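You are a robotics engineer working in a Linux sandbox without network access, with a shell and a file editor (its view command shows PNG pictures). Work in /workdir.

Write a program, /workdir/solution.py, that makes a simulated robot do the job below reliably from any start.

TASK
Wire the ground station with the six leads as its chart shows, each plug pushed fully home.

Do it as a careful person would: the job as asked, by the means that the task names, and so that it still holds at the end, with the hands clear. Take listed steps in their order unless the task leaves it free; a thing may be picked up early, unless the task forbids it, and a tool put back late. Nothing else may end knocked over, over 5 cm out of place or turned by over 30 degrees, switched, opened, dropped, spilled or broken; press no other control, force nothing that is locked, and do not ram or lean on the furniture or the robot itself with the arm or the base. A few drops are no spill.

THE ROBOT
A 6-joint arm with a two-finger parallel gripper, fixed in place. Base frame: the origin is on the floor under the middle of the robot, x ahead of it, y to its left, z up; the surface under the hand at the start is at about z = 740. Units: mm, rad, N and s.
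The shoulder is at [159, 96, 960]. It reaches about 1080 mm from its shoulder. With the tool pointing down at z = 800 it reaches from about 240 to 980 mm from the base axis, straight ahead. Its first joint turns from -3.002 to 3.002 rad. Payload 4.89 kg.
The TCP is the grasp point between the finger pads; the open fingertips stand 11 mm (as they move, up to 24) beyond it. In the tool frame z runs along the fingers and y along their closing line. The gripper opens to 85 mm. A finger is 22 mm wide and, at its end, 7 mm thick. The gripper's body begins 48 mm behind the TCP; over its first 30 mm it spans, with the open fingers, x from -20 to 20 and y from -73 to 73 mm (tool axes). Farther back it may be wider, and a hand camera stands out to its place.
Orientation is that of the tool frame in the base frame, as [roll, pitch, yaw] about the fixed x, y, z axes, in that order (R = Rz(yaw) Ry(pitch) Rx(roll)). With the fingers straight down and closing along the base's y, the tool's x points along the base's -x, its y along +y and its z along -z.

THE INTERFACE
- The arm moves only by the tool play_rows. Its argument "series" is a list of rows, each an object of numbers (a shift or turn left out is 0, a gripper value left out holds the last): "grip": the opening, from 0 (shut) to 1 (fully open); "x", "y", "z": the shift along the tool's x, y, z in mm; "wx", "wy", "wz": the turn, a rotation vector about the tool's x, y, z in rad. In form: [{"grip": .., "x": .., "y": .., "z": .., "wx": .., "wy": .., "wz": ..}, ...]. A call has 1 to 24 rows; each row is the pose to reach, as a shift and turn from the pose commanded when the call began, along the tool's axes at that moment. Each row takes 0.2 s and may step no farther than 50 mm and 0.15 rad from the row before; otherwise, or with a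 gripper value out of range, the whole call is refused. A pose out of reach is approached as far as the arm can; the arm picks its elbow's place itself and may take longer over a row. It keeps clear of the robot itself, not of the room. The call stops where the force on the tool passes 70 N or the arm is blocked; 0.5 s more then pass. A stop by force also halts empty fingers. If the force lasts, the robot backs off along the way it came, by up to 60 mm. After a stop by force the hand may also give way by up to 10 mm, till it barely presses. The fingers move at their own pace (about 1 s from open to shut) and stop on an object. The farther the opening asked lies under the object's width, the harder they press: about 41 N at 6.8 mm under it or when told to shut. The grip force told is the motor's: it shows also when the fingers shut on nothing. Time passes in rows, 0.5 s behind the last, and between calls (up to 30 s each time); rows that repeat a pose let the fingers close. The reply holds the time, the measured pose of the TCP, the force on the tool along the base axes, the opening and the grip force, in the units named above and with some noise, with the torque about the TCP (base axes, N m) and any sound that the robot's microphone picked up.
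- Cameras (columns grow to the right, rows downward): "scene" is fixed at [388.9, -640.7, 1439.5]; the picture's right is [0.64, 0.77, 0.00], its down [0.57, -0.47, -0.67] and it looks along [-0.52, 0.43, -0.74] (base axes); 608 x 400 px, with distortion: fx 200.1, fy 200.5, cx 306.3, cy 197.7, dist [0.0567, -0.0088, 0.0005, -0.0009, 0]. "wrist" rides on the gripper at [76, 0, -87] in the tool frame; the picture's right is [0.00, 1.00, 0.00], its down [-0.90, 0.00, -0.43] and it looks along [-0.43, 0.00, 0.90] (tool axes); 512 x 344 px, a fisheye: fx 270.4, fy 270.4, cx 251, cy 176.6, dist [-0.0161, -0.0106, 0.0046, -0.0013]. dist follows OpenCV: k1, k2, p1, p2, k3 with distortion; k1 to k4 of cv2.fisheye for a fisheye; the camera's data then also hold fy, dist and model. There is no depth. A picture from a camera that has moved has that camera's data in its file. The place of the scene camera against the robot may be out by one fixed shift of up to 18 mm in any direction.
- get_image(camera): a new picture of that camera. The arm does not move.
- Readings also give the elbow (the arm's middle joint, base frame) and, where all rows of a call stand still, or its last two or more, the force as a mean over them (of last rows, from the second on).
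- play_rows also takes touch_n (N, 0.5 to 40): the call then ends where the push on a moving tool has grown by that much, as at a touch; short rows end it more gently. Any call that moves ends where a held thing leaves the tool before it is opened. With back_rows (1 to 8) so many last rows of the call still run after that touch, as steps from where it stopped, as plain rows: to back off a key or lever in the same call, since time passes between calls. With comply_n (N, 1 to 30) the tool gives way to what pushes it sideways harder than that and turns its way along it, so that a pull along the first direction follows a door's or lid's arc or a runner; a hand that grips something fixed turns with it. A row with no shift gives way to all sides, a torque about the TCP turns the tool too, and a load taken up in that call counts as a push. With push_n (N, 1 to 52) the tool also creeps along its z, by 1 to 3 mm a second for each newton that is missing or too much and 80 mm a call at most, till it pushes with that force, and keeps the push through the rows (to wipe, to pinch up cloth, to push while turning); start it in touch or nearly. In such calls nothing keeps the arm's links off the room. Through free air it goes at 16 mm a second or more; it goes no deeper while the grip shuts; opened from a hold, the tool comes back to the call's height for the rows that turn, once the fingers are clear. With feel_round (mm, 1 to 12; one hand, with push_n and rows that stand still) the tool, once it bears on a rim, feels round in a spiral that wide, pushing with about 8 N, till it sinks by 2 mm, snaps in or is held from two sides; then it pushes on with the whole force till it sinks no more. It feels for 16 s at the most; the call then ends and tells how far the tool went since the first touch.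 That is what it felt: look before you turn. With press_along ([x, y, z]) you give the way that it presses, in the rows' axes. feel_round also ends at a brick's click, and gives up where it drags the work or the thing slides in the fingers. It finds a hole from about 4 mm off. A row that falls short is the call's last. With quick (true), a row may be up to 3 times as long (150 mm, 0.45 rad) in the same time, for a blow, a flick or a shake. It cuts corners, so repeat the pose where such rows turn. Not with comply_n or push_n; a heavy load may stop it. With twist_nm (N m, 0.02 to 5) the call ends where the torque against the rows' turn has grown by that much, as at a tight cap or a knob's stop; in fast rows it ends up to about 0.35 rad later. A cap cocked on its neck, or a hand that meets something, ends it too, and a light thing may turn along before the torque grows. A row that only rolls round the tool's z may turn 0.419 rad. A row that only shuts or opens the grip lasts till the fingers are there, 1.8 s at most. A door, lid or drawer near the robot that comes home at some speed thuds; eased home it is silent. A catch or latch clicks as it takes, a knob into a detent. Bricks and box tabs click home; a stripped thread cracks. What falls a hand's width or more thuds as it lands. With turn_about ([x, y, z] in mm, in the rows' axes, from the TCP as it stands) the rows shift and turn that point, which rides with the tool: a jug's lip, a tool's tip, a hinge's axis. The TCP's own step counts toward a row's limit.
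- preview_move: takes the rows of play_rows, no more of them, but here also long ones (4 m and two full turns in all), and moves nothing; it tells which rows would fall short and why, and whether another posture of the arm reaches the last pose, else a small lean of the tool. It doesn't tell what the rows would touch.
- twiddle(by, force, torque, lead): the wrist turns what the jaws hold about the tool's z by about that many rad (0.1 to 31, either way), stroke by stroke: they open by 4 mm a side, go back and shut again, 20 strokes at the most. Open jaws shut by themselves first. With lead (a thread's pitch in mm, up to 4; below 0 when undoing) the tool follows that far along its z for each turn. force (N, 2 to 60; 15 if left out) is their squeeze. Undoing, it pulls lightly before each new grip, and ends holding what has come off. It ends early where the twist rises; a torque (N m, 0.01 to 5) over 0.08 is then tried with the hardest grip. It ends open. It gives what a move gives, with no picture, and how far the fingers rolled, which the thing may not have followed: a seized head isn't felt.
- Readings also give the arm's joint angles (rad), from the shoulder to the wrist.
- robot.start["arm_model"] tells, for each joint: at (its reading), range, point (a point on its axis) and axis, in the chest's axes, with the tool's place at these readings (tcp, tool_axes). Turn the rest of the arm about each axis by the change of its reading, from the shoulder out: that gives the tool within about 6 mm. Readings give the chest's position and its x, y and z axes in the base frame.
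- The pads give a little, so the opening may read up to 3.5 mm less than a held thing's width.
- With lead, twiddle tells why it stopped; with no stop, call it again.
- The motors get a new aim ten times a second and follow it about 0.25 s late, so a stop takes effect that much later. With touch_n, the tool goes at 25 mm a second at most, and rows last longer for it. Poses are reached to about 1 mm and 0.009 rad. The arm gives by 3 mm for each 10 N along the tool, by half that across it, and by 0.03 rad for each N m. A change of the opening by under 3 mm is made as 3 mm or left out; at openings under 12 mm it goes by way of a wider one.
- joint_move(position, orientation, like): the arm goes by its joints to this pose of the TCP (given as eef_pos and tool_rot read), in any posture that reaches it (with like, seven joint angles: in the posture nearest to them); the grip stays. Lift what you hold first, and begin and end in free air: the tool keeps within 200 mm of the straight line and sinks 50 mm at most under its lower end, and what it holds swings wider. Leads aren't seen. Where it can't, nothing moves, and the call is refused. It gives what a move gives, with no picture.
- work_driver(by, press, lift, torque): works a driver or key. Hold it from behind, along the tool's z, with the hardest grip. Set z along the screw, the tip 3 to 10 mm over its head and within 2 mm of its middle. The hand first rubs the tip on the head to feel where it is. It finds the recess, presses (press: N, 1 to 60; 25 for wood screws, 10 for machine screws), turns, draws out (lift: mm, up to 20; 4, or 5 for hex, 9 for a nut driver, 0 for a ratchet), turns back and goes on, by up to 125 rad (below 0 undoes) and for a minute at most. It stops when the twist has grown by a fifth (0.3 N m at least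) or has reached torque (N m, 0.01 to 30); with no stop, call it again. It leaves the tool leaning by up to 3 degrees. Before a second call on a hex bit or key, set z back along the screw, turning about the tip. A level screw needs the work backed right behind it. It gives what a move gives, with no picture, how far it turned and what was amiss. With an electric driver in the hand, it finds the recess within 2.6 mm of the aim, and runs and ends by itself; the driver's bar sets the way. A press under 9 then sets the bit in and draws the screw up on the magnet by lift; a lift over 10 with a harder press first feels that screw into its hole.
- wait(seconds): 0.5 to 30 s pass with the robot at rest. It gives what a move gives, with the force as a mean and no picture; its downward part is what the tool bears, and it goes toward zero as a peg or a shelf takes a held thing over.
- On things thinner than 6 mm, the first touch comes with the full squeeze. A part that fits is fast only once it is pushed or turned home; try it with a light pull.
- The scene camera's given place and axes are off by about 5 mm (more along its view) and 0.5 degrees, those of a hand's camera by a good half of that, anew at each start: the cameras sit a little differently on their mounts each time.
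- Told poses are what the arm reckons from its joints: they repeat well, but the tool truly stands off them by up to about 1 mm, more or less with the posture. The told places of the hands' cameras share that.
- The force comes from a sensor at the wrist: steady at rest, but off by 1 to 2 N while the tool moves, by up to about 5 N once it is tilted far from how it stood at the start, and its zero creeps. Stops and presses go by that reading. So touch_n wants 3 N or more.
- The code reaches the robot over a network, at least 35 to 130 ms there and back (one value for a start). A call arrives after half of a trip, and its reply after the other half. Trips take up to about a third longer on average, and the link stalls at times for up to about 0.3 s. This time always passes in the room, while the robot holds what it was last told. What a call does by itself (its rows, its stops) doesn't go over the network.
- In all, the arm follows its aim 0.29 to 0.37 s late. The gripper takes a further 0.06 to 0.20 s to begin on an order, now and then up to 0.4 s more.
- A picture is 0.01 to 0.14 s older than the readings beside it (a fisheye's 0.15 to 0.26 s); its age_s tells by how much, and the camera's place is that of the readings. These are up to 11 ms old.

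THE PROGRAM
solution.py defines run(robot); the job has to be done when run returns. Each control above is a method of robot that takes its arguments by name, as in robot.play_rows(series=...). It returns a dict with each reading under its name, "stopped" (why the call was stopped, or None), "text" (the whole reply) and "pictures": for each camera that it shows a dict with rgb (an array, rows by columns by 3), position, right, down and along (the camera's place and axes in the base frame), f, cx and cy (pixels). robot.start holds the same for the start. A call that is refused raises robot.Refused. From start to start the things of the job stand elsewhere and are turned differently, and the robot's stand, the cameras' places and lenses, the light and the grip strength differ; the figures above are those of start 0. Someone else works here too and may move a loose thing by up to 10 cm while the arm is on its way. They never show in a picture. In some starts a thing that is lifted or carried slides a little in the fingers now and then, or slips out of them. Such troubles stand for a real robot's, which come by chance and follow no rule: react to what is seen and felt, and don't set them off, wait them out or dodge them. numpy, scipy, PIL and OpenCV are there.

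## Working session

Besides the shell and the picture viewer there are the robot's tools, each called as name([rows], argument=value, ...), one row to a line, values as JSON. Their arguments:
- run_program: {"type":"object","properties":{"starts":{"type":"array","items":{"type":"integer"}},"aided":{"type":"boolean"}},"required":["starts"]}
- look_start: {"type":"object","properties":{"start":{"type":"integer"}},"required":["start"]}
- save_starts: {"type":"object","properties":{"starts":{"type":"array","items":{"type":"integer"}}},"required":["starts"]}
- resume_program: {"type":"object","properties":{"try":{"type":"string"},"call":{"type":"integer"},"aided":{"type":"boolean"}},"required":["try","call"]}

Start 0 reads:
time: 0.0
eef_pos: [552.7, -314.0, 1098.5]
tool_rot: [3.141, -0.002, 3.14]
contact_force: [0.0, 0.0, 0.0]
wrist_torque: [0.0, 0.0, 0.0]
gripper_width: 85.2
grip_force: 0.1
joint angles: [-0.798, 0.187, 0.0, 1.478, 1.663, 1.571, -0.798]
elbow: [119.9, -52.2, 1378.0]
chest position: [0.2, -0.1, 960.0]
chest axes: [[1.0, -0.0002, 0.0], [0.0002, 1.0, 0.0], [0.0, 0.0, 1.0]]
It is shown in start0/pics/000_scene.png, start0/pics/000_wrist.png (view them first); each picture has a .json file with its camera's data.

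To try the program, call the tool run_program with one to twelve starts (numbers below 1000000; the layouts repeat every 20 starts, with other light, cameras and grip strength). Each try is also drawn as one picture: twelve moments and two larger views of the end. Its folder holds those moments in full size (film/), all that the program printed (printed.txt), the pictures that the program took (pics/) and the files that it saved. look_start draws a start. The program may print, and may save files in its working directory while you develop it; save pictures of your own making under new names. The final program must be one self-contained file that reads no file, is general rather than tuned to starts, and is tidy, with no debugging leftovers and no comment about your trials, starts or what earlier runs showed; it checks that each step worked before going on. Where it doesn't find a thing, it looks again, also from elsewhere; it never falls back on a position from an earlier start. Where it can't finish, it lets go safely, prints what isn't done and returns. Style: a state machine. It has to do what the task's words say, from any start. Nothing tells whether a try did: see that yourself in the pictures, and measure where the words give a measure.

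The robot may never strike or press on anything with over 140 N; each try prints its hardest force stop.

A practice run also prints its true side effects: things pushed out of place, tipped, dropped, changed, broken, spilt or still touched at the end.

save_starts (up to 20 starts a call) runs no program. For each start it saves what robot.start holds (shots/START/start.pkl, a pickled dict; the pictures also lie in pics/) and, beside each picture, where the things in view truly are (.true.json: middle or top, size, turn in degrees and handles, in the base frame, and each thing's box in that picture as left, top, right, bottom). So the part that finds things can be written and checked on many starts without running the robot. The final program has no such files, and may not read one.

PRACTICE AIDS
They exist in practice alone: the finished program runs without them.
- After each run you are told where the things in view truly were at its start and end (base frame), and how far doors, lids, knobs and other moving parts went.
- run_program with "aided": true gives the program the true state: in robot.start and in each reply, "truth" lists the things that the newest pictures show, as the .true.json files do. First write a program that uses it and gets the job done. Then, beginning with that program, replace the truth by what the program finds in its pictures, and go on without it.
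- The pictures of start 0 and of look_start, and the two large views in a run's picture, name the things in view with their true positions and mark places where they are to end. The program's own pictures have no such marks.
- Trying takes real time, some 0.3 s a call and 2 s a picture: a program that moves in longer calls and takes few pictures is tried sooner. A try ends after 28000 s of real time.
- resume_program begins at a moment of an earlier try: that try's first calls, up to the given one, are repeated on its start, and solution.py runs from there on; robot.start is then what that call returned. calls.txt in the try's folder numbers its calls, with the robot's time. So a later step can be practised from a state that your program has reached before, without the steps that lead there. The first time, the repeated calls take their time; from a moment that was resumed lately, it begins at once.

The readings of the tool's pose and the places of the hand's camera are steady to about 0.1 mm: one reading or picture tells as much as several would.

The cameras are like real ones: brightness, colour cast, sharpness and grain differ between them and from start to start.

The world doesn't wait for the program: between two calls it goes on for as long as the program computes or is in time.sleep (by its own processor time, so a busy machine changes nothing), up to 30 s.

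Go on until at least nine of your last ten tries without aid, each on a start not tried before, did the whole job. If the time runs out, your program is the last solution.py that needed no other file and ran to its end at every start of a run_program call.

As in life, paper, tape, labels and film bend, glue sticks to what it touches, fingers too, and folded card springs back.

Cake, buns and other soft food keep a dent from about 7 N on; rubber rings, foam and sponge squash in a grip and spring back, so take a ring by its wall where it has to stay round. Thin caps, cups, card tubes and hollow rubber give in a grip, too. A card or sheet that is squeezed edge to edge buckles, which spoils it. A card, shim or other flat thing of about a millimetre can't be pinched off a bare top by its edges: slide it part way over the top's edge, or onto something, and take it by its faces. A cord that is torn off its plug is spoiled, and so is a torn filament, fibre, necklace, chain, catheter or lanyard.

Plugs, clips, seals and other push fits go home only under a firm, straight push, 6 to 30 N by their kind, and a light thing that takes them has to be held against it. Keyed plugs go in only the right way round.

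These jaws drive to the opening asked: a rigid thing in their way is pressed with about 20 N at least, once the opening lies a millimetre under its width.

```bash
cd /workdir; ls -laR . | head -50; cat start0/pics/*.json; nproc; free -g; python3 -c "import numpy, scipy, cv2, PIL; print(numpy.__version__, scipy.__version__, cv2.__version__, PIL.__version__)"; python3 --version
```

```text
.:
total 16
drwxr-xr-x  4 agent agent 4096 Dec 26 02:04 .
drwxr-xr-x 22 root  root  4096 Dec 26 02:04 ..
drwxr-xr-x  2 agent agent 4096 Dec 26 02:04 pics
drwxr-xr-x  3 agent agent 4096 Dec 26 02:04 start0

./pics:
total 8
drwxr-xr-x 2 agent agent 4096 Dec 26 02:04 .
drwxr-xr-x 4 agent agent 4096 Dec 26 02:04 ..

./start0:
total 12
drwxr-xr-x 3 agent agent 4096 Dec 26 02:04 .
drwxr-xr-x 4 agent agent 4096 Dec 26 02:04 ..
drwxr-xr-x 2 agent agent 4096 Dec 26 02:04 pics

./start0/pics:
total 692
drwxr-xr-x 2 agent agent   4096 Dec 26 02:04 .
drwxr-xr-x 3 agent agent   4096 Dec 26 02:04 ..
-rw-r--r-- 1 agent agent    274 Jan  1  1970 000_scene.json
-rw-r--r-- 1 agent agent 369637 Jan  1  1970 000_scene.png
-rw-r--r-- 1 agent agent    266 Jan  1  1970 000_wrist.json
-rw-r--r-- 1 agent agent 318636 Jan  1  1970 000_wrist.png
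{"position": [388.9, -640.7, 1439.5], "right": [0.6397, 0.7687, 0.0], "down": [0.5692, -0.4737, -0.672], "along": [-0.5166, 0.4299, -0.7405], "f": 200.1, "cx": 306.3, "cy": 197.7, "fy": 200.5, "dist": [0.0567, -0.0088, 0.0005, -0.0009, 0], "model": "radial", "age_s": 0.039}{"position": [475.3, -313.4, 1184.9], "right": [0.0, 1.0, 0.0002], "down": [0.9037, -0.0, 0.4283], "along": [0.4283, 0.0002, -0.9037], "f": 270.4, "cx": 251.0, "cy": 176.6, "fy": 270.4, "dist": [-0.0161, -0.0106, 0.0046, -0.0013], "model": "fisheye", "age_s": 0.241}2
               total        used        free      shared  buff/cache   available
Mem:               3           0           3           0           0           3
Swap:              0           0           0
2.3.5 1.16.1 4.12.0 12.3.0
Python 3.13.15
```

View /workdir/start0/pics/000_scene.png

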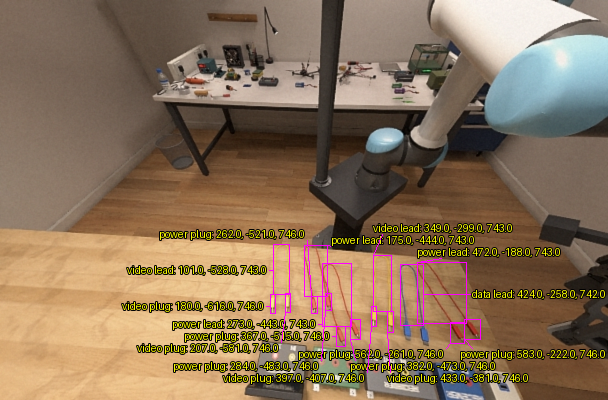

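View /workdir/start0/pics/000_wrist.png

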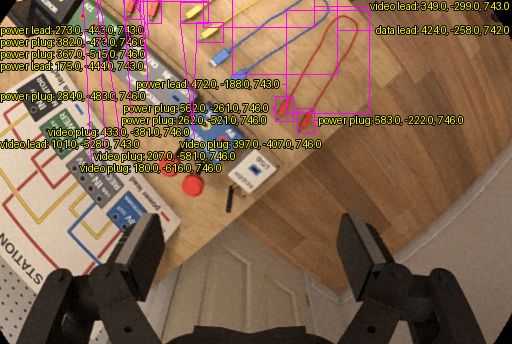

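save_starts(starts=[0,1,2,3,4,5,6,7,8,9,10,11,12,13,14,15,16,17,18,19])

```text
shots/0: start.pkl, pics/000_scene.true.json, pics/000_wrist.true.json
shots/1: start.pkl, pics/000_scene.true.json, pics/000_wrist.true.json
shots/2: start.pkl, pics/000_scene.true.json, pics/000_wrist.true.json
shots/3: start.pkl, pics/000_scene.true.json, pics/000_wrist.true.json
shots/4: start.pkl, pics/000_scene.true.json, pics/000_wrist.true.json
shots/5: start.pkl, pics/000_scene.true.json, pics/000_wrist.true.json
shots/6: start.pkl, pics/000_scene.true.json, pics/000_wrist.true.json
shots/7: start.pkl, pics/000_scene.true.json, pics/000_wrist.true.json
shots/8: start.pkl, pics/000_scene.true.json, pics/000_wrist.true.json
shots/9: start.pkl, pics/000_scene.true.json, pics/000_wrist.true.json
shots/10: start.pkl, pics/000_scene.true.json, pics/000_wrist.true.json
shots/11: start.pkl, pics/000_scene.true.json, pics/000_wrist.true.json
shots/12: start.pkl, pics/000_scene.true.json, pics/000_wrist.true.json
shots/13: start.pkl, pics/000_scene.true.json, pics/000_wrist.true.json
shots/14: start.pkl, pics/000_scene.true.json, pics/000_wrist.true.json
shots/15: start.pkl, pics/000_scene.true.json, pics/000_wrist.true.json
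shots/16: start.pkl, pics/000_scene.true.json, pics/000_wrist.true.json
shots/17: start.pkl, pics/000_scene.true.json, pics/000_wrist.true.json
shots/18: start.pkl, pics/000_scene.true.json, pics/000_wrist.true.json
shots/19: start.pkl, pics/000_scene.true.json, pics/000_wrist.true.json
```

```bash
cd /workdir; ls -R shots | head -40; cat shots/0/pics/*.true.json
```

```text
shots:
0
1
10
11
12
13
14
15
16
17
18
19
2
3
4
5
6
7
8
9

shots/0:
pics
start.pkl

shots/0/pics:
000_scene.json
000_scene.png
000_scene.true.json
000_wrist.json
000_wrist.png
000_wrist.true.json

shots/1:
pics
start.pkl

shots/1/pics:
000_scene.json
{"time_s": 0.0, "things": [{"name": "power lead", "centre": [472.0, -188.0, 743.0], "corners": [[413.0, -136.0, 742.0], [397.0, -166.0, 742.0], [543.0, -250.0, 746.0], [564.0, -212.0, 746.0]], "top_z": 746.0, "box": [417, 262, 466, 323]}, {"name": "power plug", "centre": [583.0, -222.0, 746.0], "size": [12.0, 12.0, 46.0], "yaw": 62.0, "tilt": 90, "foot_top_z": [740.0, 752.0], "box": [464, 319, 480, 339]}, {"name": "power plug", "centre": [562.0, -261.0, 746.0], "size": [12.0, 12.0, 46.0], "yaw": 62.0, "tilt": 90, "foot_top_z": [740.0, 752.0], "box": [450, 322, 464, 343]}, {"name": "power lead", "centre": [273.0, -443.0, 743.0], "corners": [[211.0, -391.0, 742.0], [198.0, -418.0, 742.0], [346.0, -507.0, 746.0], [361.0, -466.0, 746.0]], "top_z": 746.0, "box": [322, 263, 351, 326]}, {"name": "power plug", "centre": [382.0, -473.0, 746.0], "size": [12.0, 12.0, 46.0], "yaw": 70.0, "tilt": 90, "foot_top_z": [740.0, 752.0], "box": [350, 319, 360, 339]}, {"name": "power plug", "centre": [367.0, -515.0, 746.0], "size": [12.0, 12.0, 46.0], "yaw": 70.0, "tilt": 90, "foot_top_z": [740.0, 752.0], "box": [336, 326, 345, 346]}, {"name": "power lead", "centre": [175.0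, -444.0, 743.0], "corners": [[118.0, -390.0, 742.0], [101.0, -419.0, 742.0], [243.0, -510.0, 746.0], [265.0, -472.0, 746.0]], "top_z": 746.0, "box": [304, 245, 327, 296]}, {"name": "power plug", "centre": [284.0, -483.0, 746.0], "size": [12.0, 12.0, 46.0], "yaw": 59.0, "tilt": 90, "foot_top_z": [740.0, 752.0], "box": [325, 293, 331, 310]}, {"name": "power plug", "centre": [262.0, -521.0, 746.0], "size": [12.0, 12.0, 46.0], "yaw": 59.0, "tilt": 90, "foot_top_z": [740.0, 752.0], "box": [311, 296, 317, 313]}, {"name": "video lead", "centre": [349.0, -299.0, 743.0], "corners": [[291.0, -246.0, 742.0], [383.0, -387.0, 746.0], [419.0, -361.0, 746.0], [319.0, -226.0, 742.0]], "top_z": 746.0, "box": [373, 255, 391, 311]}, {"name": "video plug", "centre": [433.0, -381.0, 746.0], "size": [12.0, 12.0, 51.0], "yaw": 35.0, "tilt": 90, "foot_top_z": [740.0, 752.0], "box": [387, 311, 393, 332]}, {"name": "video plug", "centre": [397.0, -407.0, 746.0], "size": [12.0, 12.0, 51.0], "yaw": 35.0, "tilt": 90, "foot_top_z": [740.0, 752.0], "box": [371, 306, 376, 326]}, {"name": "video lead", "centre": [101.0, -528.0, 743.0], "corners": [[51.0, -468.0, 742.0], [31.0, -495.0, 742.0], [161.0, -601.0, 746.0], [188.0, -566.0, 746.0]], "top_z": 746.0, "box": [273, 244, 289, 294]}, {"name": "video plug", "centre": [207.0, -581.0, 746.0], "size": [12.0, 12.0, 51.0], "yaw": 53.0, "tilt": 90, "foot_top_z": [740.0, 752.0], "box": [285, 293, 290, 312]}, {"name": "video plug", "centre": [180.0, -616.0, 746.0], "size": [12.0, 12.0, 51.0], "yaw": 53.0, "tilt": 90, "foot_top_z": [740.0, 752.0], "box": [270, 294, 275, 313]}, {"name": "data lead", "centre": [424.0, -258.0, 742.0], "corners": [[366.0, -207.0, 742.0], [462.0, -345.0, 744.0], [497.0, -318.0, 744.0], [392.0, -188.0, 742.0]], "top_z": 744.0, "box":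 [400, 264, 423, 325]}]}{"time_s": 0.0, "things": [{"name": "power lead", "centre": [472.0, -188.0, 743.0], "corners": [[413.0, -136.0, 742.0], [397.0, -166.0, 742.0], [543.0, -250.0, 746.0], [564.0, -212.0, 746.0]], "top_z": 746.0, "box": [286, 10, 369, 113]}, {"name": "power plug", "centre": [583.0, -222.0, 746.0], "size": [12.0, 12.0, 46.0], "yaw": 62.0, "tilt": 90, "foot_top_z": [740.0, 752.0], "box": [297, 108, 314, 133]}, {"name": "power plug", "centre": [562.0, -261.0, 746.0], "size": [12.0, 12.0, 46.0], "yaw": 62.0, "tilt": 90, "foot_top_z": [740.0, 752.0], "box": [275, 96, 293, 121]}, {"name": "power lead", "centre": [273.0, -443.0, 743.0], "corners": [[211.0, -391.0, 742.0], [198.0, -418.0, 742.0], [346.0, -507.0, 746.0], [361.0, -466.0, 746.0]], "top_z": 746.0, "box": [133, -86, 208, 1]}, {"name": "power plug", "centre": [382.0, -473.0, 746.0], "size": [12.0, 12.0, 46.0], "yaw": 70.0, "tilt": 90, "foot_top_z": [740.0, 752.0], "box": [147, -4, 161, 23]}, {"name": "power plug", "centre": [367.0, -515.0, 746.0], "size": [12.0, 12.0, 46.0], "yaw": 70.0, "tilt": 90, "foot_top_z": [740.0, 752.0], "box": [124, -8, 140, 19]}, {"name": "power lead", "centre": [175.0, -444.0, 743.0], "corners": [[118.0, -390.0, 742.0], [101.0, -419.0, 742.0], [243.0, -510.0, 746.0], [265.0, -472.0, 746.0]], "top_z": 746.0, "box": [132, -118, 210, -45]}, {"name": "power plug", "centre": [284.0, -483.0, 746.0], "size": [12.0, 12.0, 46.0], "yaw": 59.0, "tilt": 90, "foot_top_z": [740.0, 752.0], "box": [141, -52, 159, -28]}, {"name": "power plug", "centre": [262.0, -521.0, 746.0], "size": [12.0, 12.0, 46.0], "yaw": 59.0, "tilt": 90, "foot_top_z": [740.0, 752.0], "box": [121, -58, 141, -34]}, {"name": "video lead", "centre": [349.0, -299.0, 743.0], "corners": [[291.0, -246.0, 742.0], [383.0,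 -387.0, 746.0], [419.0, -361.0, 746.0], [319.0, -226.0, 742.0]], "top_z": 746.0, "box": [203, -46, 314, 27]}, {"name": "video plug", "centre": [433.0, -381.0, 746.0], "size": [12.0, 12.0, 51.0], "yaw": 35.0, "tilt": 90, "foot_top_z": [740.0, 752.0], "box": [196, 22, 223, 42]}, {"name": "video plug", "centre": [397.0, -407.0, 746.0], "size": [12.0, 12.0, 51.0], "yaw": 35.0, "tilt": 90, "foot_top_z": [740.0, 752.0], "box": [180, 2, 208, 23]}, {"name": "video lead", "centre": [101.0, -528.0, 743.0], "corners": [[51.0, -468.0, 742.0], [31.0, -495.0, 742.0], [161.0, -601.0, 746.0], [188.0, -566.0, 746.0]], "top_z": 746.0, "box": [90, -108, 150, -63]}, {"name": "video plug", "centre": [207.0, -581.0, 746.0], "size": [12.0, 12.0, 51.0], "yaw": 53.0, "tilt": 90, "foot_top_z": [740.0, 752.0], "box": [94, -73, 116, -49]}, {"name": "video plug", "centre": [180.0, -616.0, 746.0], "size": [12.0, 12.0, 51.0], "yaw": 53.0, "tilt": 90, "foot_top_z": [740.0, 752.0], "box": [80, -78, 103, -53]}, {"name": "data lead", "centre": [424.0, -258.0, 742.0], "corners": [[366.0, -207.0, 742.0], [462.0, -345.0, 744.0], [497.0, -318.0, 744.0], [392.0, -188.0, 742.0]], "top_z": 744.0, "box": [232, -8, 337, 74]}]}
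```

```bash
cd /workdir; mkdir -p dev view; cat > dev/mont.py <<'E'
import sys, cv2, numpy as np
# usage: mont.py out cols scale files...
out=sys.argv[1]; cols=int(sys.argv[2]); s=float(sys.argv[3])
ims=[cv2.imread(f) for f in sys.argv[4:]]
ims=[cv2.resize(i,None,fx=s,fy=s,interpolation=cv2.INTER_CUBIC if s>1 else cv2.INTER_AREA) for i in ims]
h=max(i.shape[0] for i in ims); w=max(i.shape[1] for i in ims)
rows=(len(ims)+cols-1)//cols
M=np.zeros((rows*h,cols*w,3),np.uint8)
for k,i in enumerate(ims):
    M[k//cols*h:k//cols*h+i.shape[0],k%cols*w:k%cols*w+i.shape[1]]=i
    cv2.putText(M,str(k),(k%cols*w+3,k//cols*h+16),0,0.6,(0,255,255),2)
cv2.imwrite(out,M)
E
python3 dev/mont.py view/a.png 1 2.5 shots/0/pics/000_wrist.png
python3 dev/mont.py view/b.png 4 0.8 $(for i in $(seq 0 19); do echo shots/$i/pics/000_wrist.png; done)
python3 dev/mont.py view/c.png 4 0.7 $(for i in $(seq 0 19); do echo shots/$i/pics/000_scene.png; done)
python3 -c "
import pickle
s=pickle.load(open('shots/0/start.pkl','rb'))
for k,v in s.items():
    if k!='pictures': print(k,':',v)
print({k:(v if k!='rgb' else v.shape) for k,v in s['pictures']['wrist'].items()})
"
```

```text
stopped : None
text : time: 0.0
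eef_pos: [552.7, -314.0, 1098.5]
tool_rot: [3.141, -0.002, 3.14]
contact_force: [0.0, 0.0, 0.0]
wrist_torque: [0.0, 0.0, 0.0]
gripper_width: 85.2
grip_force: 0.1
joint angles: [-0.798, 0.187, 0.0, 1.478, 1.663, 1.571, -0.798]
elbow: [119.9, -52.2, 1378.0]
chest position: [0.2, -0.1, 960.0]
chest axes: [[1.0, -0.0002, 0.0], [0.0002, 1.0, 0.0], [0.0, 0.0, 1.0]]
time : 0.0
eef_pos : [552.7, -314.0, 1098.5]
tool_rot : [3.141, -0.002, 3.14]
contact_force : [0.0, 0.0, 0.0]
wrist_torque : [0.0, 0.0, 0.0]
gripper_width : 85.2
grip_force : 0.1
joint angles : [-0.798, 0.187, 0.0, 1.478, 1.663, 1.571, -0.798]
elbow : [119.9, -52.2, 1378.0]
chest position : [0.2, -0.1, 960.0]
chest axes : [[1.0, -0.0002, 0.0], [0.0002, 1.0, 0.0], [0.0, 0.0, 1.0]]
arm_model : {'at': [-0.79849, 0.18658, 0.0, 1.47899, 1.66417, 1.57132, -0.79762], 'range': [[-2.96706, 2.96706], [-1.65806, 1.95477], [0.0, 0.0], [0.03491, 2.86234], [-1.15192, 4.76475], [-2.96706, 2.96706], [-3.05433, 3.05433]], 'point': [[60.0, 0.0, 0.0], [158.8, 96.3, 0.0], [158.8, 96.3, 0.0], [120.0, -51.6, 417.6], [392.3, -331.1, 380.6], [483.3, -242.5, 380.6], [552.9, -314.0, 280.4]], 'axis': [[0.0, 0.0, 1.0], [0.7163, 0.6978, 0.0], [0.0, 0.0, 0.0], [0.7163, 0.6978, 0.0], [-0.7163, -0.6978, 0.0], [-0.6978, 0.7163, 0.0014], [-0.0014, 0.0006, -1.0]], 'slides': [False, False, False, False, False, False, False], 'tcp': [552.8, -313.9, 138.4], 'tool_axes': [[-1.0, 0.0009, 0.0014], [0.0009, 1.0, 0.0006], [-0.0014, 0.0006, -1.0]]}
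{'position': array([ 475.3, -313.4, 1184.9]), 'right': array([0.e+00, 1.e+00, 2.e-04]), 'down': array([ 0.9037, -0.    ,  0.4283]), 'along': array([ 4.283e-01,  2.000e-04, -9.037e-01]), 'f': 270.4, 'cx': 251.0, 'cy': 176.6, 'fy': 270.4, 'dist': array([-0.0161, -0.0106,  0.0046, -0.0013]), 'model': 'fisheye', 'age_s': 0.241, 'rgb': (344, 512, 3)}
```

View /workdir/view/a.png

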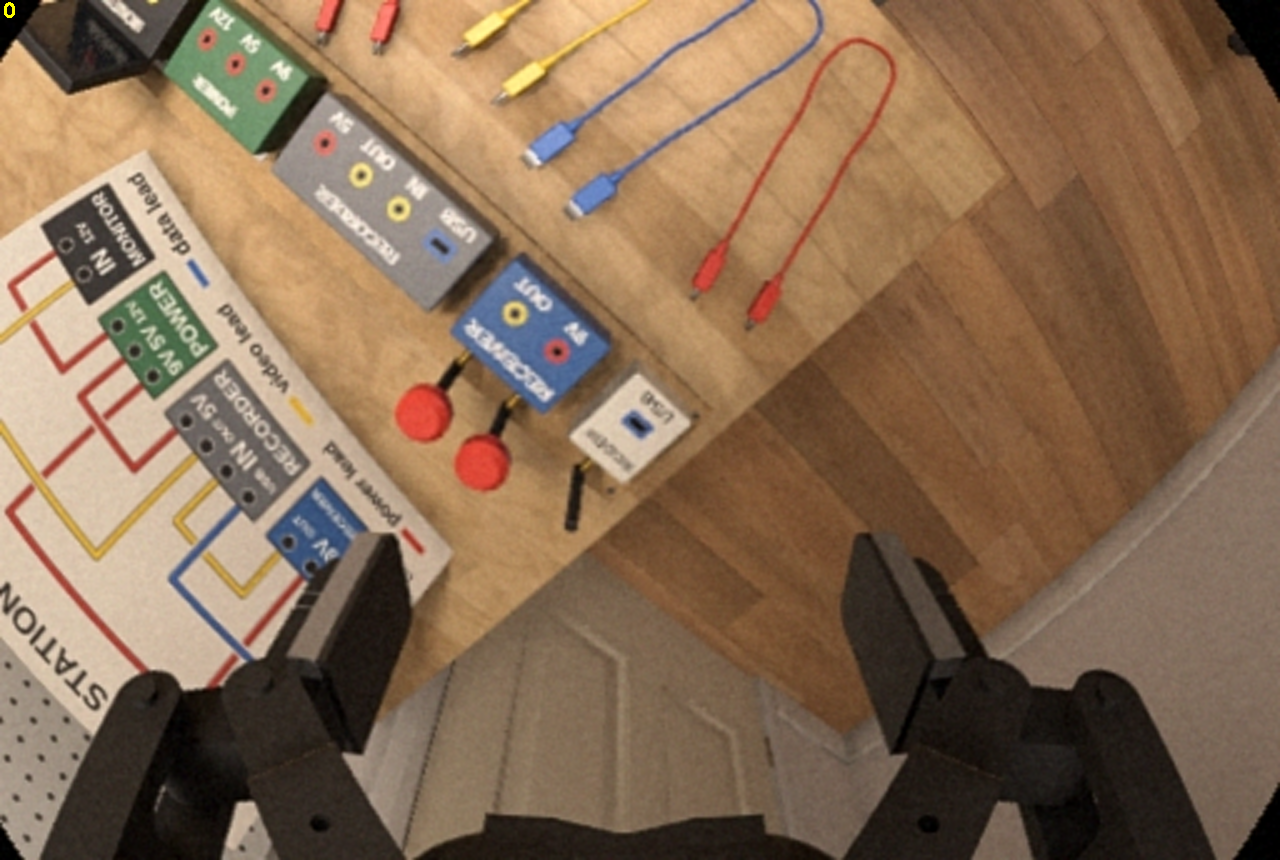

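View /workdir/view/b.png

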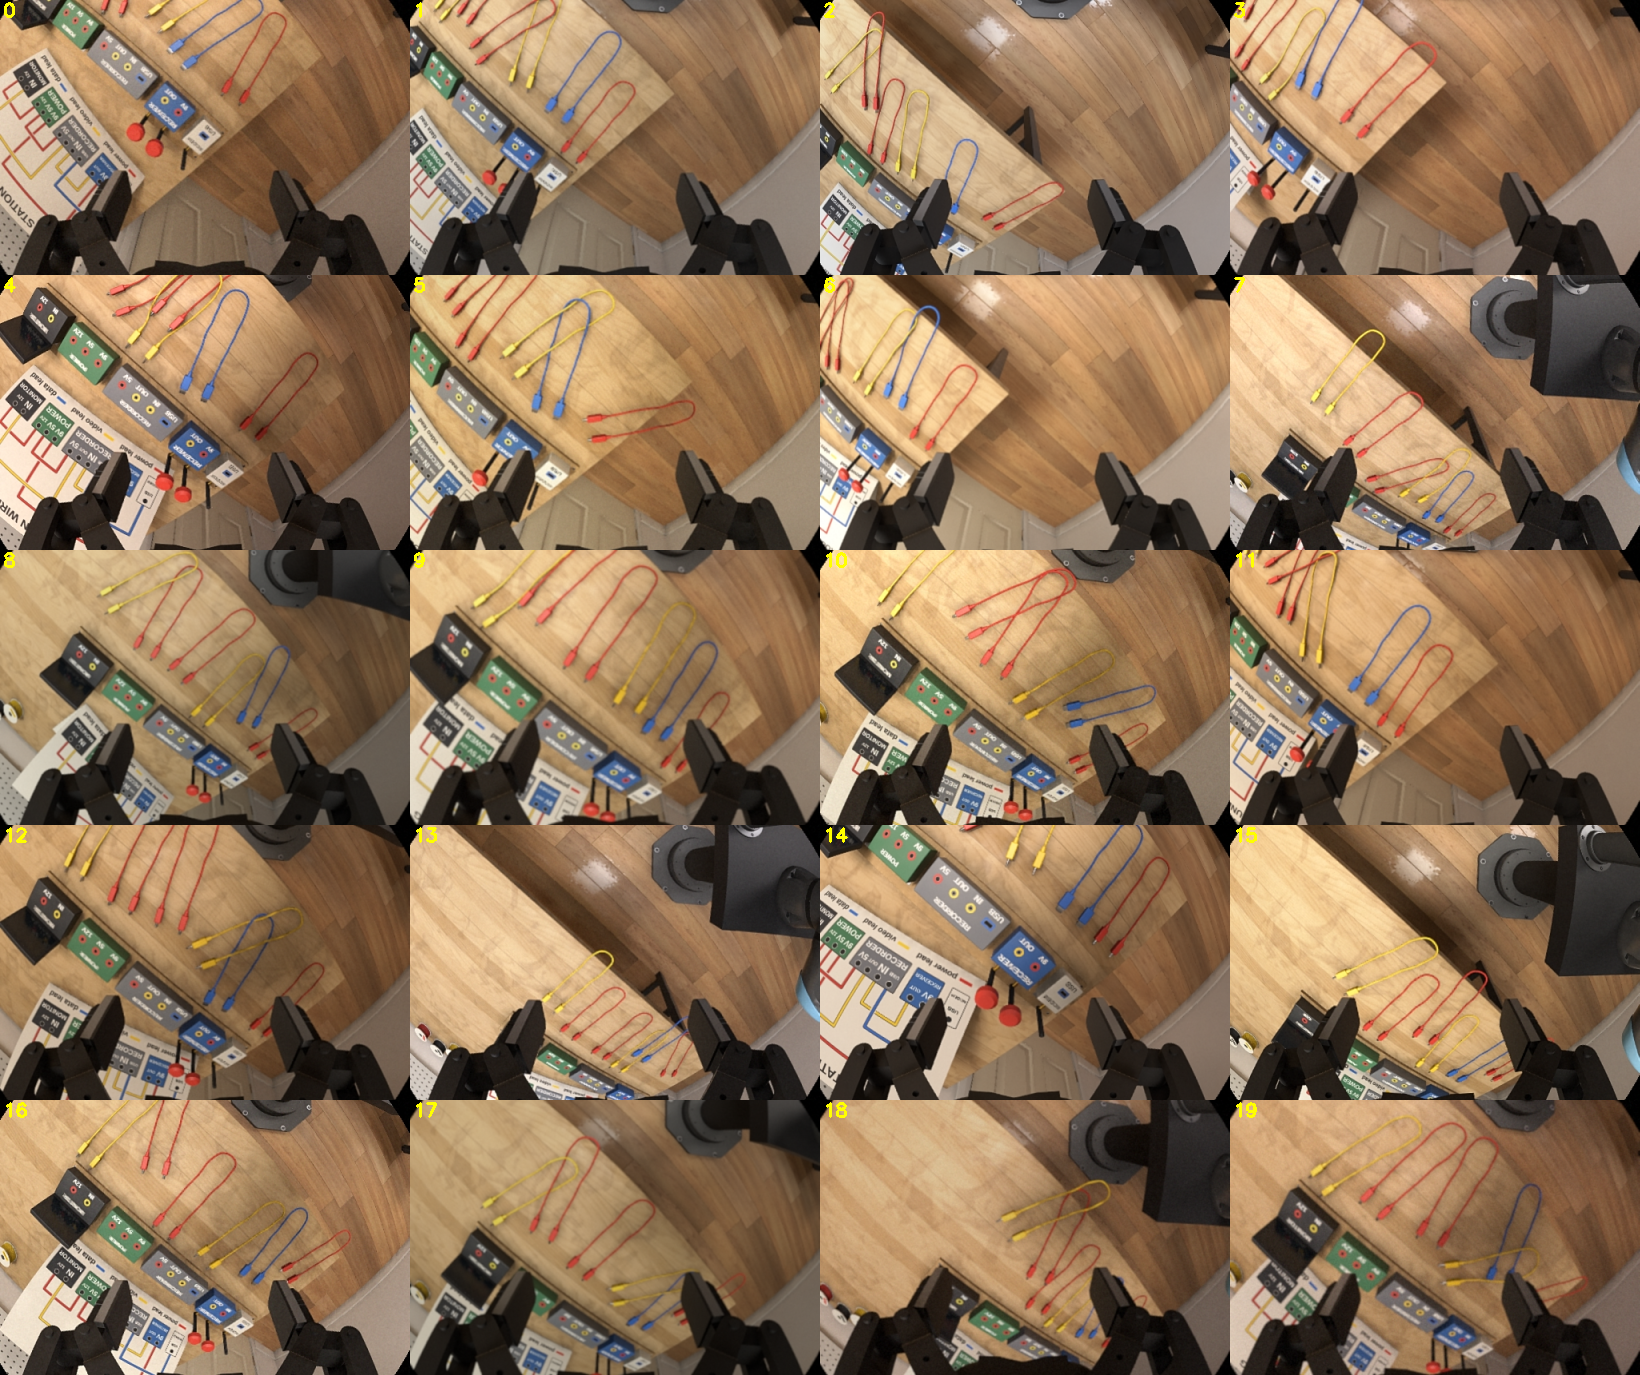

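View /workdir/view/c.png

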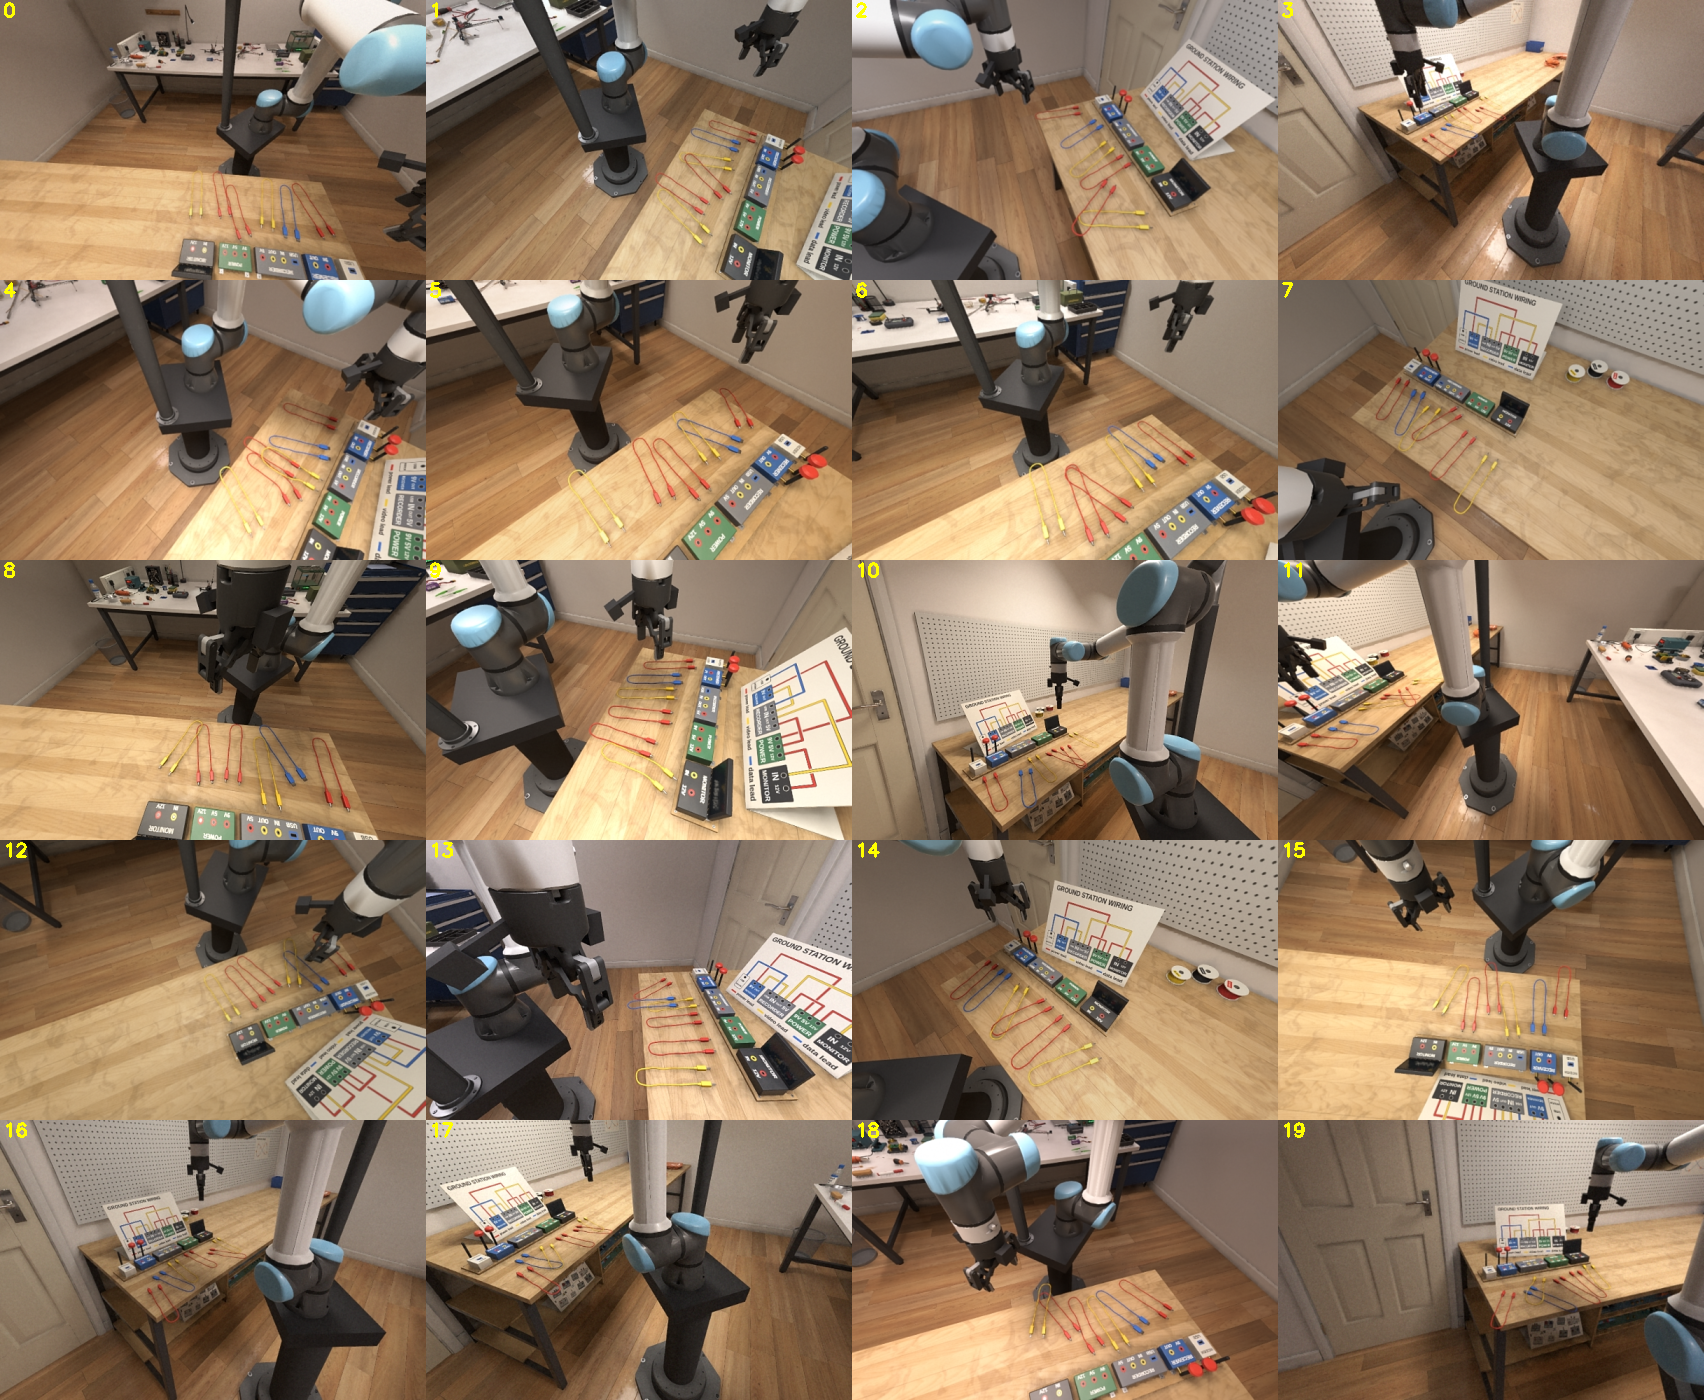

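look_start(start=14)

```text
time: 0.0
eef_pos: [497.5, -350.9, 1005.4]
tool_rot: [3.141, 0.0, 3.141]
contact_force: [0.0, 0.0, 0.0]
wrist_torque: [0.0, 0.0, 0.0]
gripper_width: 85.1
grip_force: 0.1
joint angles: [-0.916, 0.178, 0.0, 1.733, 1.911, 1.571, -0.916]
elbow: [110.9, -55.0, 1378.0]
chest position: [-0.0, -0.0, 960.1]
chest axes: [[1.0, 0.0, 0.0], [0.0, 1.0, 0.0], [0.0, 0.0, 1.0]]
pictures: runs/002_start14/pics/000_scene.png, runs/002_start14/pics/000_wrist.png
```

```bash
cd /workdir; python3 - <<'E'
import json,pickle
for s in range(20):
    st=pickle.load(open(f'shots/{s}/start.pkl','rb'))
    th={}
    for c in ('scene','wrist'):
        for t in json.load(open(f'shots/{s}/pics/000_{c}.true.json'))['things']:
            th[(t['name'],tuple(t['centre']))]=t
    print(s,st['eef_pos'],st['tool_rot'],st['joint angles'], st['chest position'], st['arm_model']['point'][:2], 'cam',st['pictures']['scene']['position'], st['pictures']['wrist']['f'], st['pictures']['wrist']['rgb'].shape, st['pictures']['scene']['f'])
    print('   ',set(k[0] for k in th))
    print('   ',[(t['name'][0],[int(x) for x in t['centre']],int(t['yaw'])) for t in th.values() if 'plug' in t['name']])
E
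python3 dev/mont.py view/a.png 2 2 shots/14/pics/000_scene.png shots/7/pics/000_scene.png shots/14/pics/000_wrist.png shots/9/pics/000_scene.png
```

```text
0 [552.7, -314.0, 1098.5] [3.141, -0.002, 3.14] [-0.798, 0.187, 0.0, 1.478, 1.663, 1.571, -0.798] [0.2, -0.1, 960.0] [[60.0, 0.0, 0.0], [158.8, 96.3, 0.0]] cam [ 388.9 -640.7 1439.5] 270.4 (344, 512, 3) 200.1
    {'data lead', 'power plug', 'video lead', 'power lead', 'video plug'}
    [('p', [583, -222, 746], 62), ('p', [562, -261, 746], 62), ('p', [382, -473, 746], 70), ('p', [367, -515, 746], 70), ('p', [284, -483, 746], 59), ('p', [262, -521, 746], 59), ('v', [433, -381, 746], 35), ('v', [397, -407, 746], 35), ('v', [207, -581, 746], 53), ('v', [180, -616, 746], 53)]
1 [489.4, -214.7, 1088.1] [-3.14, 0.0, 3.14] [-0.745, -0.065, 0.0, 1.773, 1.709, 1.573, -0.745] [0.1, -0.0, 959.9] [[60.0, 0.0, 0.0], [153.6, 101.4, 0.0]] cam [  52.3 -638.2 1437.6] 270.4 (344, 512, 3) 249.7
    {'data lead', 'power plug', 'video lead', 'power lead', 'video plug'}
    [('p', [662, -277, 746], 51), ('p', [634, -311, 746], 51), ('p', [421, -496, 746], 24), ('p', [379, -510, 746], 26), ('p', [319, -520, 746], 42), ('p', [287, -550, 746], 42), ('v', [485, -379, 746], 67), ('v', [467, -419, 746], 67), ('v', [287, -610, 746], 31), ('v', [249, -633, 746], 31)]
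2 [456.5, -143.1, 1041.9] [-3.14, 0.002, -3.14] [-0.668, -0.194, 0.0, 2.005, 1.813, 1.571, -0.67] [-0.0, 0.2, 960.0] [[60.0, 0.0, 0.0], [145.6, 108.2, 0.0]] cam [  62.9 -493.8 1439.4] 270.4 (344, 512, 3) 303.7
    {'data lead', 'power plug', 'video lead', 'power lead', 'video plug'}
    [('p', [801, -202, 746], 35), ('p', [765, -227, 746], 35), ('p', [601, -477, 746], 58), ('p', [577, -514, 746], 58), ('p', [465, -459, 746], 75), ('p', [456, -494, 746], 79), ('v', [642, -398, 746], 67), ('v', [625, -438, 746], 67), ('v', [414, -599, 746], 23), ('v', [375, -619, 746], 23)]
3 [557.0, -68.3, 1024.8] [3.141, 0.0, 3.142] [-0.407, 0.023, 0.0, 1.854, 1.876, 1.571, -0.407] [0.0, -0.0, 960.2] [[60.0, 0.0, 0.0], [114.6, 126.7, 0.0]] cam [ 397.5  483.1 1282.3] 270.4 (344, 512, 3) 232.0
    {'data lead', 'power plug', 'video lead', 'power lead', 'video plug', 'data plug'}
    [('p', [636, -195, 746], 43), ('p', [604, -225, 746], 43), ('p', [467, -482, 746], 32), ('p', [430, -506, 746], 32), ('p', [347, -467, 746], 47), ('p', [317, -499, 746], 47), ('v', [549, -402, 746], 26), ('v', [509, -421, 746], 26), ('d', [549, -282, 744], 57), ('d', [525, -319, 744], 57)]
4 [437.7, -366.6, 1043.1] [3.138, 0.007, -3.14] [-1.031, 0.068, 0.0, 1.758, 1.827, 1.564, -1.033] [0.2, -0.1, 960.1] [[60.0, 0.0, 0.0], [178.4, 70.9, 0.0]] cam [  51.4 -638.1 1437.6] 270.4 (344, 512, 3) 285.3
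    {'data lead', 'power plug', 'video lead', 'power lead', 'video plug'}
    [('p', [582, -237, 746], 54), ('p', [556, -273, 746], 54), ('p', [360, -407, 746], 45), ('p', [329, -438, 746], 45), ('p', [332, -504, 746], 14), ('p', [289, -515, 746], 14), ('v', [415, -455, 746], 46), ('v', [384, -486, 746], 46), ('v', [190, -567, 746], 19), ('v', [148, -581, 746], 19)]
5 [592.2, -193.4, 1016.5] [3.142, 0.0, 3.142] [-0.586, 0.182, 0.0, 1.698, 1.881, 1.571, -0.586] [-0.1, 0.2, 959.9] [[60.0, 0.0, 0.0], [136.5, 114.9, 0.0]] cam [ 398.5 -637.  1278.5] 270.4 (344, 512, 3) 258.5
    {'data lead', 'power plug', 'video lead', 'power lead', 'video plug'}
    [('p', [733, -212, 746], 10), ('p', [689, -219, 746], 10), ('p', [554, -451, 746], 42), ('p', [521, -480, 746], 42), ('p', [458, -483, 746], 30), ('p', [420, -504, 746], 30), ('v', [598, -350, 746], 33), ('v', [557, -370, 746], 31), ('v', [328, -574, 746], 49), ('v', [299, -607, 746], 49)]
6 [560.3, -15.0, 1034.2] [3.141, 0.0, 3.14] [-0.3, 0.014, 0.0, 1.838, 1.852, 1.571, -0.3] [-0.2, -0.0, 959.9] [[60.0, 0.0, 0.0], [100.9, 131.8, 0.0]] cam [ 395.8 -636.  1279.7] 270.4 (344, 512, 3) 237.3
    {'data lead', 'power plug', 'video lead', 'power lead', 'video plug'}
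    [('p', [730, -218, 746], 49), ('p', [702, -251, 746], 49), ('p', [527, -446, 746], 71), ('p', [513, -488, 746], 70), ('p', [474, -525, 746], 40), ('p', [439, -552, 746], 38), ('v', [597, -353, 746], 41), ('v', [563, -380, 746], 39), ('v', [364, -553, 746], 39), ('v', [330, -580, 746], 39)]
7 [112.6, -432.2, 1067.2] [3.141, 0.0, -3.141] [-1.763, -0.169, 0.0, 1.918, 1.751, 1.571, -1.763] [-0.1, 0.0, 959.7] [[60.0, 0.0, 0.0], [195.5, -26.2, 0.0]] cam [  58.9 -652.  1436. ] 270.4 (344, 512, 3) 256.1
    {'data lead', 'power plug', 'video lead', 'power lead', 'video plug'}
    [('p', [656, -339, 746], 59), ('p', [633, -377, 746], 59), ('p', [451, -566, 746], 21), ('p', [410, -581, 746], 22), ('p', [329, -594, 746], 38), ('p', [295, -621, 746], 38), ('v', [481, -454, 746], 39), ('v', [458, -502, 746], 45), ('v', [215, -654, 746], 44), ('v', [183, -685, 746], 44)]
8 [262.5, -477.1, 1101.7] [-3.141, 0.0, 3.141] [-1.431, 0.026, 0.0, 1.651, 1.677, 1.571, -1.431] [-0.0, 0.2, 960.0] [[60.0, 0.0, 0.0], [196.7, 19.2, 0.0]] cam [ 389.2 -641.3 1279. ] 270.4 (344, 512, 3) 200.1
    {'data lead', 'power plug', 'video lead', 'power lead', 'video plug'}
    [('p', [602, -307, 746], 39), ('p', [567, -334, 746], 39), ('p', [367, -506, 746], 41), ('p', [333, -535, 746], 41), ('p', [305, -576, 746], 57), ('p', [281, -613, 746], 57), ('v', [481, -459, 746], 49), ('v', [452, -492, 746], 49), ('v', [204, -665, 746], 21), ('v', [163, -681, 746], 21)]
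9 [429.1, -281.9, 1004.8] [-3.141, 0.0, -3.142] [-0.944, -0.052, 0.0, 1.983, 1.93, 1.571, -0.944] [0.2, -0.0, 959.9] [[60.0, 0.0, 0.0], [171.8, 80.9, 0.0]] cam [ 226.1 -637.1 1279.4] 270.4 (344, 512, 3) 279.5
    {'data lead', 'power plug', 'video lead', 'power lead', 'video plug'}
    [('p', [716, -122, 746], 64), ('p', [697, -161, 746], 64), ('p', [485, -316, 746], 55), ('p', [460, -352, 746], 55), ('p', [385, -392, 746], 42), ('p', [353, -421, 746], 42), ('v', [553, -231, 746], 62), ('v', [532, -269, 746], 62), ('v', [384, -499, 746], 23), ('v', [343, -516, 746], 23)]
10 [398.5, -373.0, 1030.4] [3.14, 0.0, 3.141] [-1.103, 0.024, 0.0, 1.838, 1.861, 1.571, -1.103] [0.1, 0.1, 960.0] [[60.0, 0.0, 0.0], [183.2, 62.2, 0.0]] cam [ 399.4  479.2 1289.9] 270.4 (344, 512, 3) 267.3
    {'data lead', 'power plug', 'video lead', 'power lead', 'video plug'}
    [('p', [719, -220, 746], 31), ('p', [682, -243, 746], 31), ('p', [457, -398, 746], 57), ('p', [432, -434, 746], 53), ('p', [387, -452, 746], 25), ('p', [346, -473, 746], 24), ('v', [552, -353, 746], 32), ('v', [515, -377, 746], 32), ('v', [330, -611, 746], 40), ('v', [297, -639, 746], 40)]
11 [538.2, -133.9, 1029.9] [-3.142, 0.0, 3.14] [-0.546, 0.007, 0.0, 1.857, 1.862, 1.571, -0.545] [0.0, 0.2, 960.1] [[60.0, 0.0, 0.0], [131.7, 117.9, 0.0]] cam [ 212.2  484.9 1282.1] 270.4 (344, 512, 3) 201.7
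    {'data lead', 'power plug', 'video lead', 'power lead', 'video plug'}
    [('p', [730, -197, 746], 59), ('p', [704, -232, 746], 54), ('p', [471, -405, 746], 63), ('p', [454, -434, 746], 62), ('p', [391, -448, 746], 6), ('p', [349, -458, 746], 13), ('v', [565, -348, 746], 76), ('v', [549, -386, 746], 73), ('v', [301, -499, 746], 74), ('v', [289, -542, 746], 74)]
12 [373.8, -348.3, 1031.2] [3.141, 0.0, -3.141] [-1.127, -0.063, 0.0, 1.922, 1.859, 1.571, -1.127] [-0.2, -0.0, 959.9] [[60.0, 0.0, 0.0], [184.7, 59.2, 0.0]] cam [ 217.5 -644.5 1434.9] 270.4 (344, 512, 3) 235.2
    {'data lead', 'power plug', 'video lead', 'power lead', 'video plug'}
    [('p', [650, -185, 746], 54), ('p', [624, -221, 746], 54), ('p', [394, -377, 746], 71), ('p', [380, -419, 746], 71), ('p', [357, -464, 746], 63), ('p', [336, -503, 746], 63), ('v', [473, -333, 746], 23), ('v', [432, -350, 746], 25), ('v', [284, -557, 746], 56), ('v', [259, -594, 746], 56)]
13 [133.9, -440.3, 1105.2] [-3.141, 0.0, -3.142] [-1.71, -0.154, 0.0, 1.808, 1.655, 1.571, -1.709] [-0.1, -0.1, 960.0] [[60.0, 0.0, 0.0], [196.7, -19.1, 0.0]] cam [  63.  -638.2 1284.5] 270.4 (344, 512, 3) 248.3
    {'data lead', 'power plug', 'video lead', 'power lead', 'video plug'}
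    [('p', [688, -222, 746], 79), ('p', [680, -265, 746], 79), ('p', [576, -457, 746], 48), ('p', [546, -490, 746], 48), ('p', [490, -542, 746], 45), ('p', [459, -573, 746], 45), ('v', [646, -402, 746], 49), ('v', [617, -435, 746], 49), ('v', [392, -580, 746], 42), ('v', [359, -610, 746], 42)]
14 [497.5, -350.9, 1005.4] [3.141, 0.0, 3.141] [-0.916, 0.178, 0.0, 1.733, 1.911, 1.571, -0.916] [-0.0, -0.0, 960.1] [[60.0, 0.0, 0.0], [169.5, 84.0, 0.0]] cam [  62.5 -500.5 1277.9] 270.4 (344, 512, 3) 215.7
    {'data lead', 'power plug', 'video lead', 'power lead', 'video plug'}
    [('p', [551, -169, 746], 56), ('p', [526, -206, 746], 56), ('p', [341, -421, 746], 21), ('p', [306, -450, 746], 26), ('p', [268, -489, 746], 38), ('p', [233, -516, 746], 38), ('v', [407, -319, 746], 69), ('v', [392, -360, 746], 70), ('v', [171, -585, 746], 16), ('v', [129, -598, 746], 16)]
15 [70.0, -455.4, 1024.0] [-3.14, 0.002, -3.14] [-1.848, -0.093, 0.0, 1.967, 1.876, 1.569, -1.85] [0.0, 0.0, 960.1] [[60.0, 0.0, 0.0], [192.7, -37.8, 0.0]] cam [ 395.8 -496.6 1434.6] 270.4 (344, 512, 3) 237.0
    {'data lead', 'power plug', 'video lead', 'power lead', 'video plug'}
    [('p', [538, -255, 746], 38), ('p', [503, -282, 746], 38), ('p', [360, -448, 746], 55), ('p', [334, -484, 746], 55), ('p', [352, -569, 746], 46), ('p', [322, -600, 746], 46), ('v', [474, -447, 746], 57), ('v', [450, -484, 746], 57), ('v', [228, -620, 746], 24), ('v', [188, -638, 746], 24)]
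16 [411.1, -379.1, 1079.9] [3.142, 0.0, -3.141] [-1.086, 0.028, 0.0, 1.703, 1.731, 1.571, -1.086] [0.2, -0.0, 959.7] [[60.0, 0.0, 0.0], [182.1, 64.4, 0.0]] cam [ 399.1  481.7 1285.8] 270.4 (344, 512, 3) 270.8
    {'data lead', 'power plug', 'video lead', 'power lead', 'video plug'}
    [('p', [639, -144, 746], 32), ('p', [601, -168, 746], 32), ('p', [512, -435, 746], 48), ('p', [482, -468, 746], 48), ('p', [374, -446, 746], 73), ('p', [361, -488, 746], 73), ('v', [590, -347, 746], 38), ('v', [555, -375, 746], 38), ('v', [349, -600, 746], 40), ('v', [315, -628, 746], 40)]
17 [275.3, -500.1, 1046.8] [3.14, 0.0, -3.141] [-1.412, 0.112, 0.0, 1.7, 1.81, 1.571, -1.414] [0.0, -0.2, 959.9] [[60.0, 0.0, 0.0], [196.3, 21.7, 0.0]] cam [ 393.8  483.5 1283.1] 270.4 (344, 512, 3) 294.1
    {'data lead', 'power plug', 'video lead', 'power lead', 'video plug'}
    [('p', [622, -299, 746], 35), ('p', [586, -324, 746], 35), ('p', [465, -546, 746], 45), ('p', [435, -578, 746], 45), ('p', [372, -613, 746], 60), ('p', [349, -651, 746], 60), ('v', [545, -482, 746], 14), ('v', [500, -485, 746], 16), ('v', [339, -734, 746], 25), ('v', [299, -753, 746], 25)]
18 [119.5, -476.6, 1037.8] [-3.141, 0.0, -3.14] [-1.73, -0.038, 0.0, 1.88, 1.84, 1.571, -1.731] [0.1, 0.1, 960.0] [[60.0, 0.0, 0.0], [196.3, -21.8, 0.0]] cam [ 393.6 -638.1 1440.2] 270.4 (344, 512, 3) 268.4
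    {'data lead', 'power plug', 'video lead', 'power lead', 'video plug'}
    [('p', [592, -172, 746], 75), ('p', [581, -214, 746], 75), ('p', [410, -414, 746], 63), ('p', [390, -454, 746], 63), ('p', [316, -413, 746], 68), ('p', [299, -453, 746], 66), ('v', [486, -370, 746], 55), ('v', [461, -406, 746], 55), ('v', [217, -480, 746], 28), ('v', [177, -499, 746], 24)]
19 [408.9, -432.0, 1021.2] [3.141, 0.0, 3.141] [-1.134, 0.154, 0.0, 1.721, 1.873, 1.571, -1.134] [-0.1, 0.0, 959.9] [[60.0, 0.0, 0.0], [185.1, 58.3, 0.0]] cam [ 408.7  482.7 1286.1] 270.4 (344, 512, 3) 307.4
    {'data lead', 'power plug', 'video lead', 'power lead', 'video plug'}
    [('p', [684, -210, 746], 9), ('p', [641, -217, 746], 9), ('p', [502, -410, 746], 60), ('p', [480, -448, 746], 60), ('p', [449, -515, 746], 41), ('p', [416, -544, 746], 41), ('v', [600, -389, 746], 7), ('v', [556, -395, 746], 7), ('v', [403, -621, 746], 26), ('v', [363, -641, 746], 26)]
```

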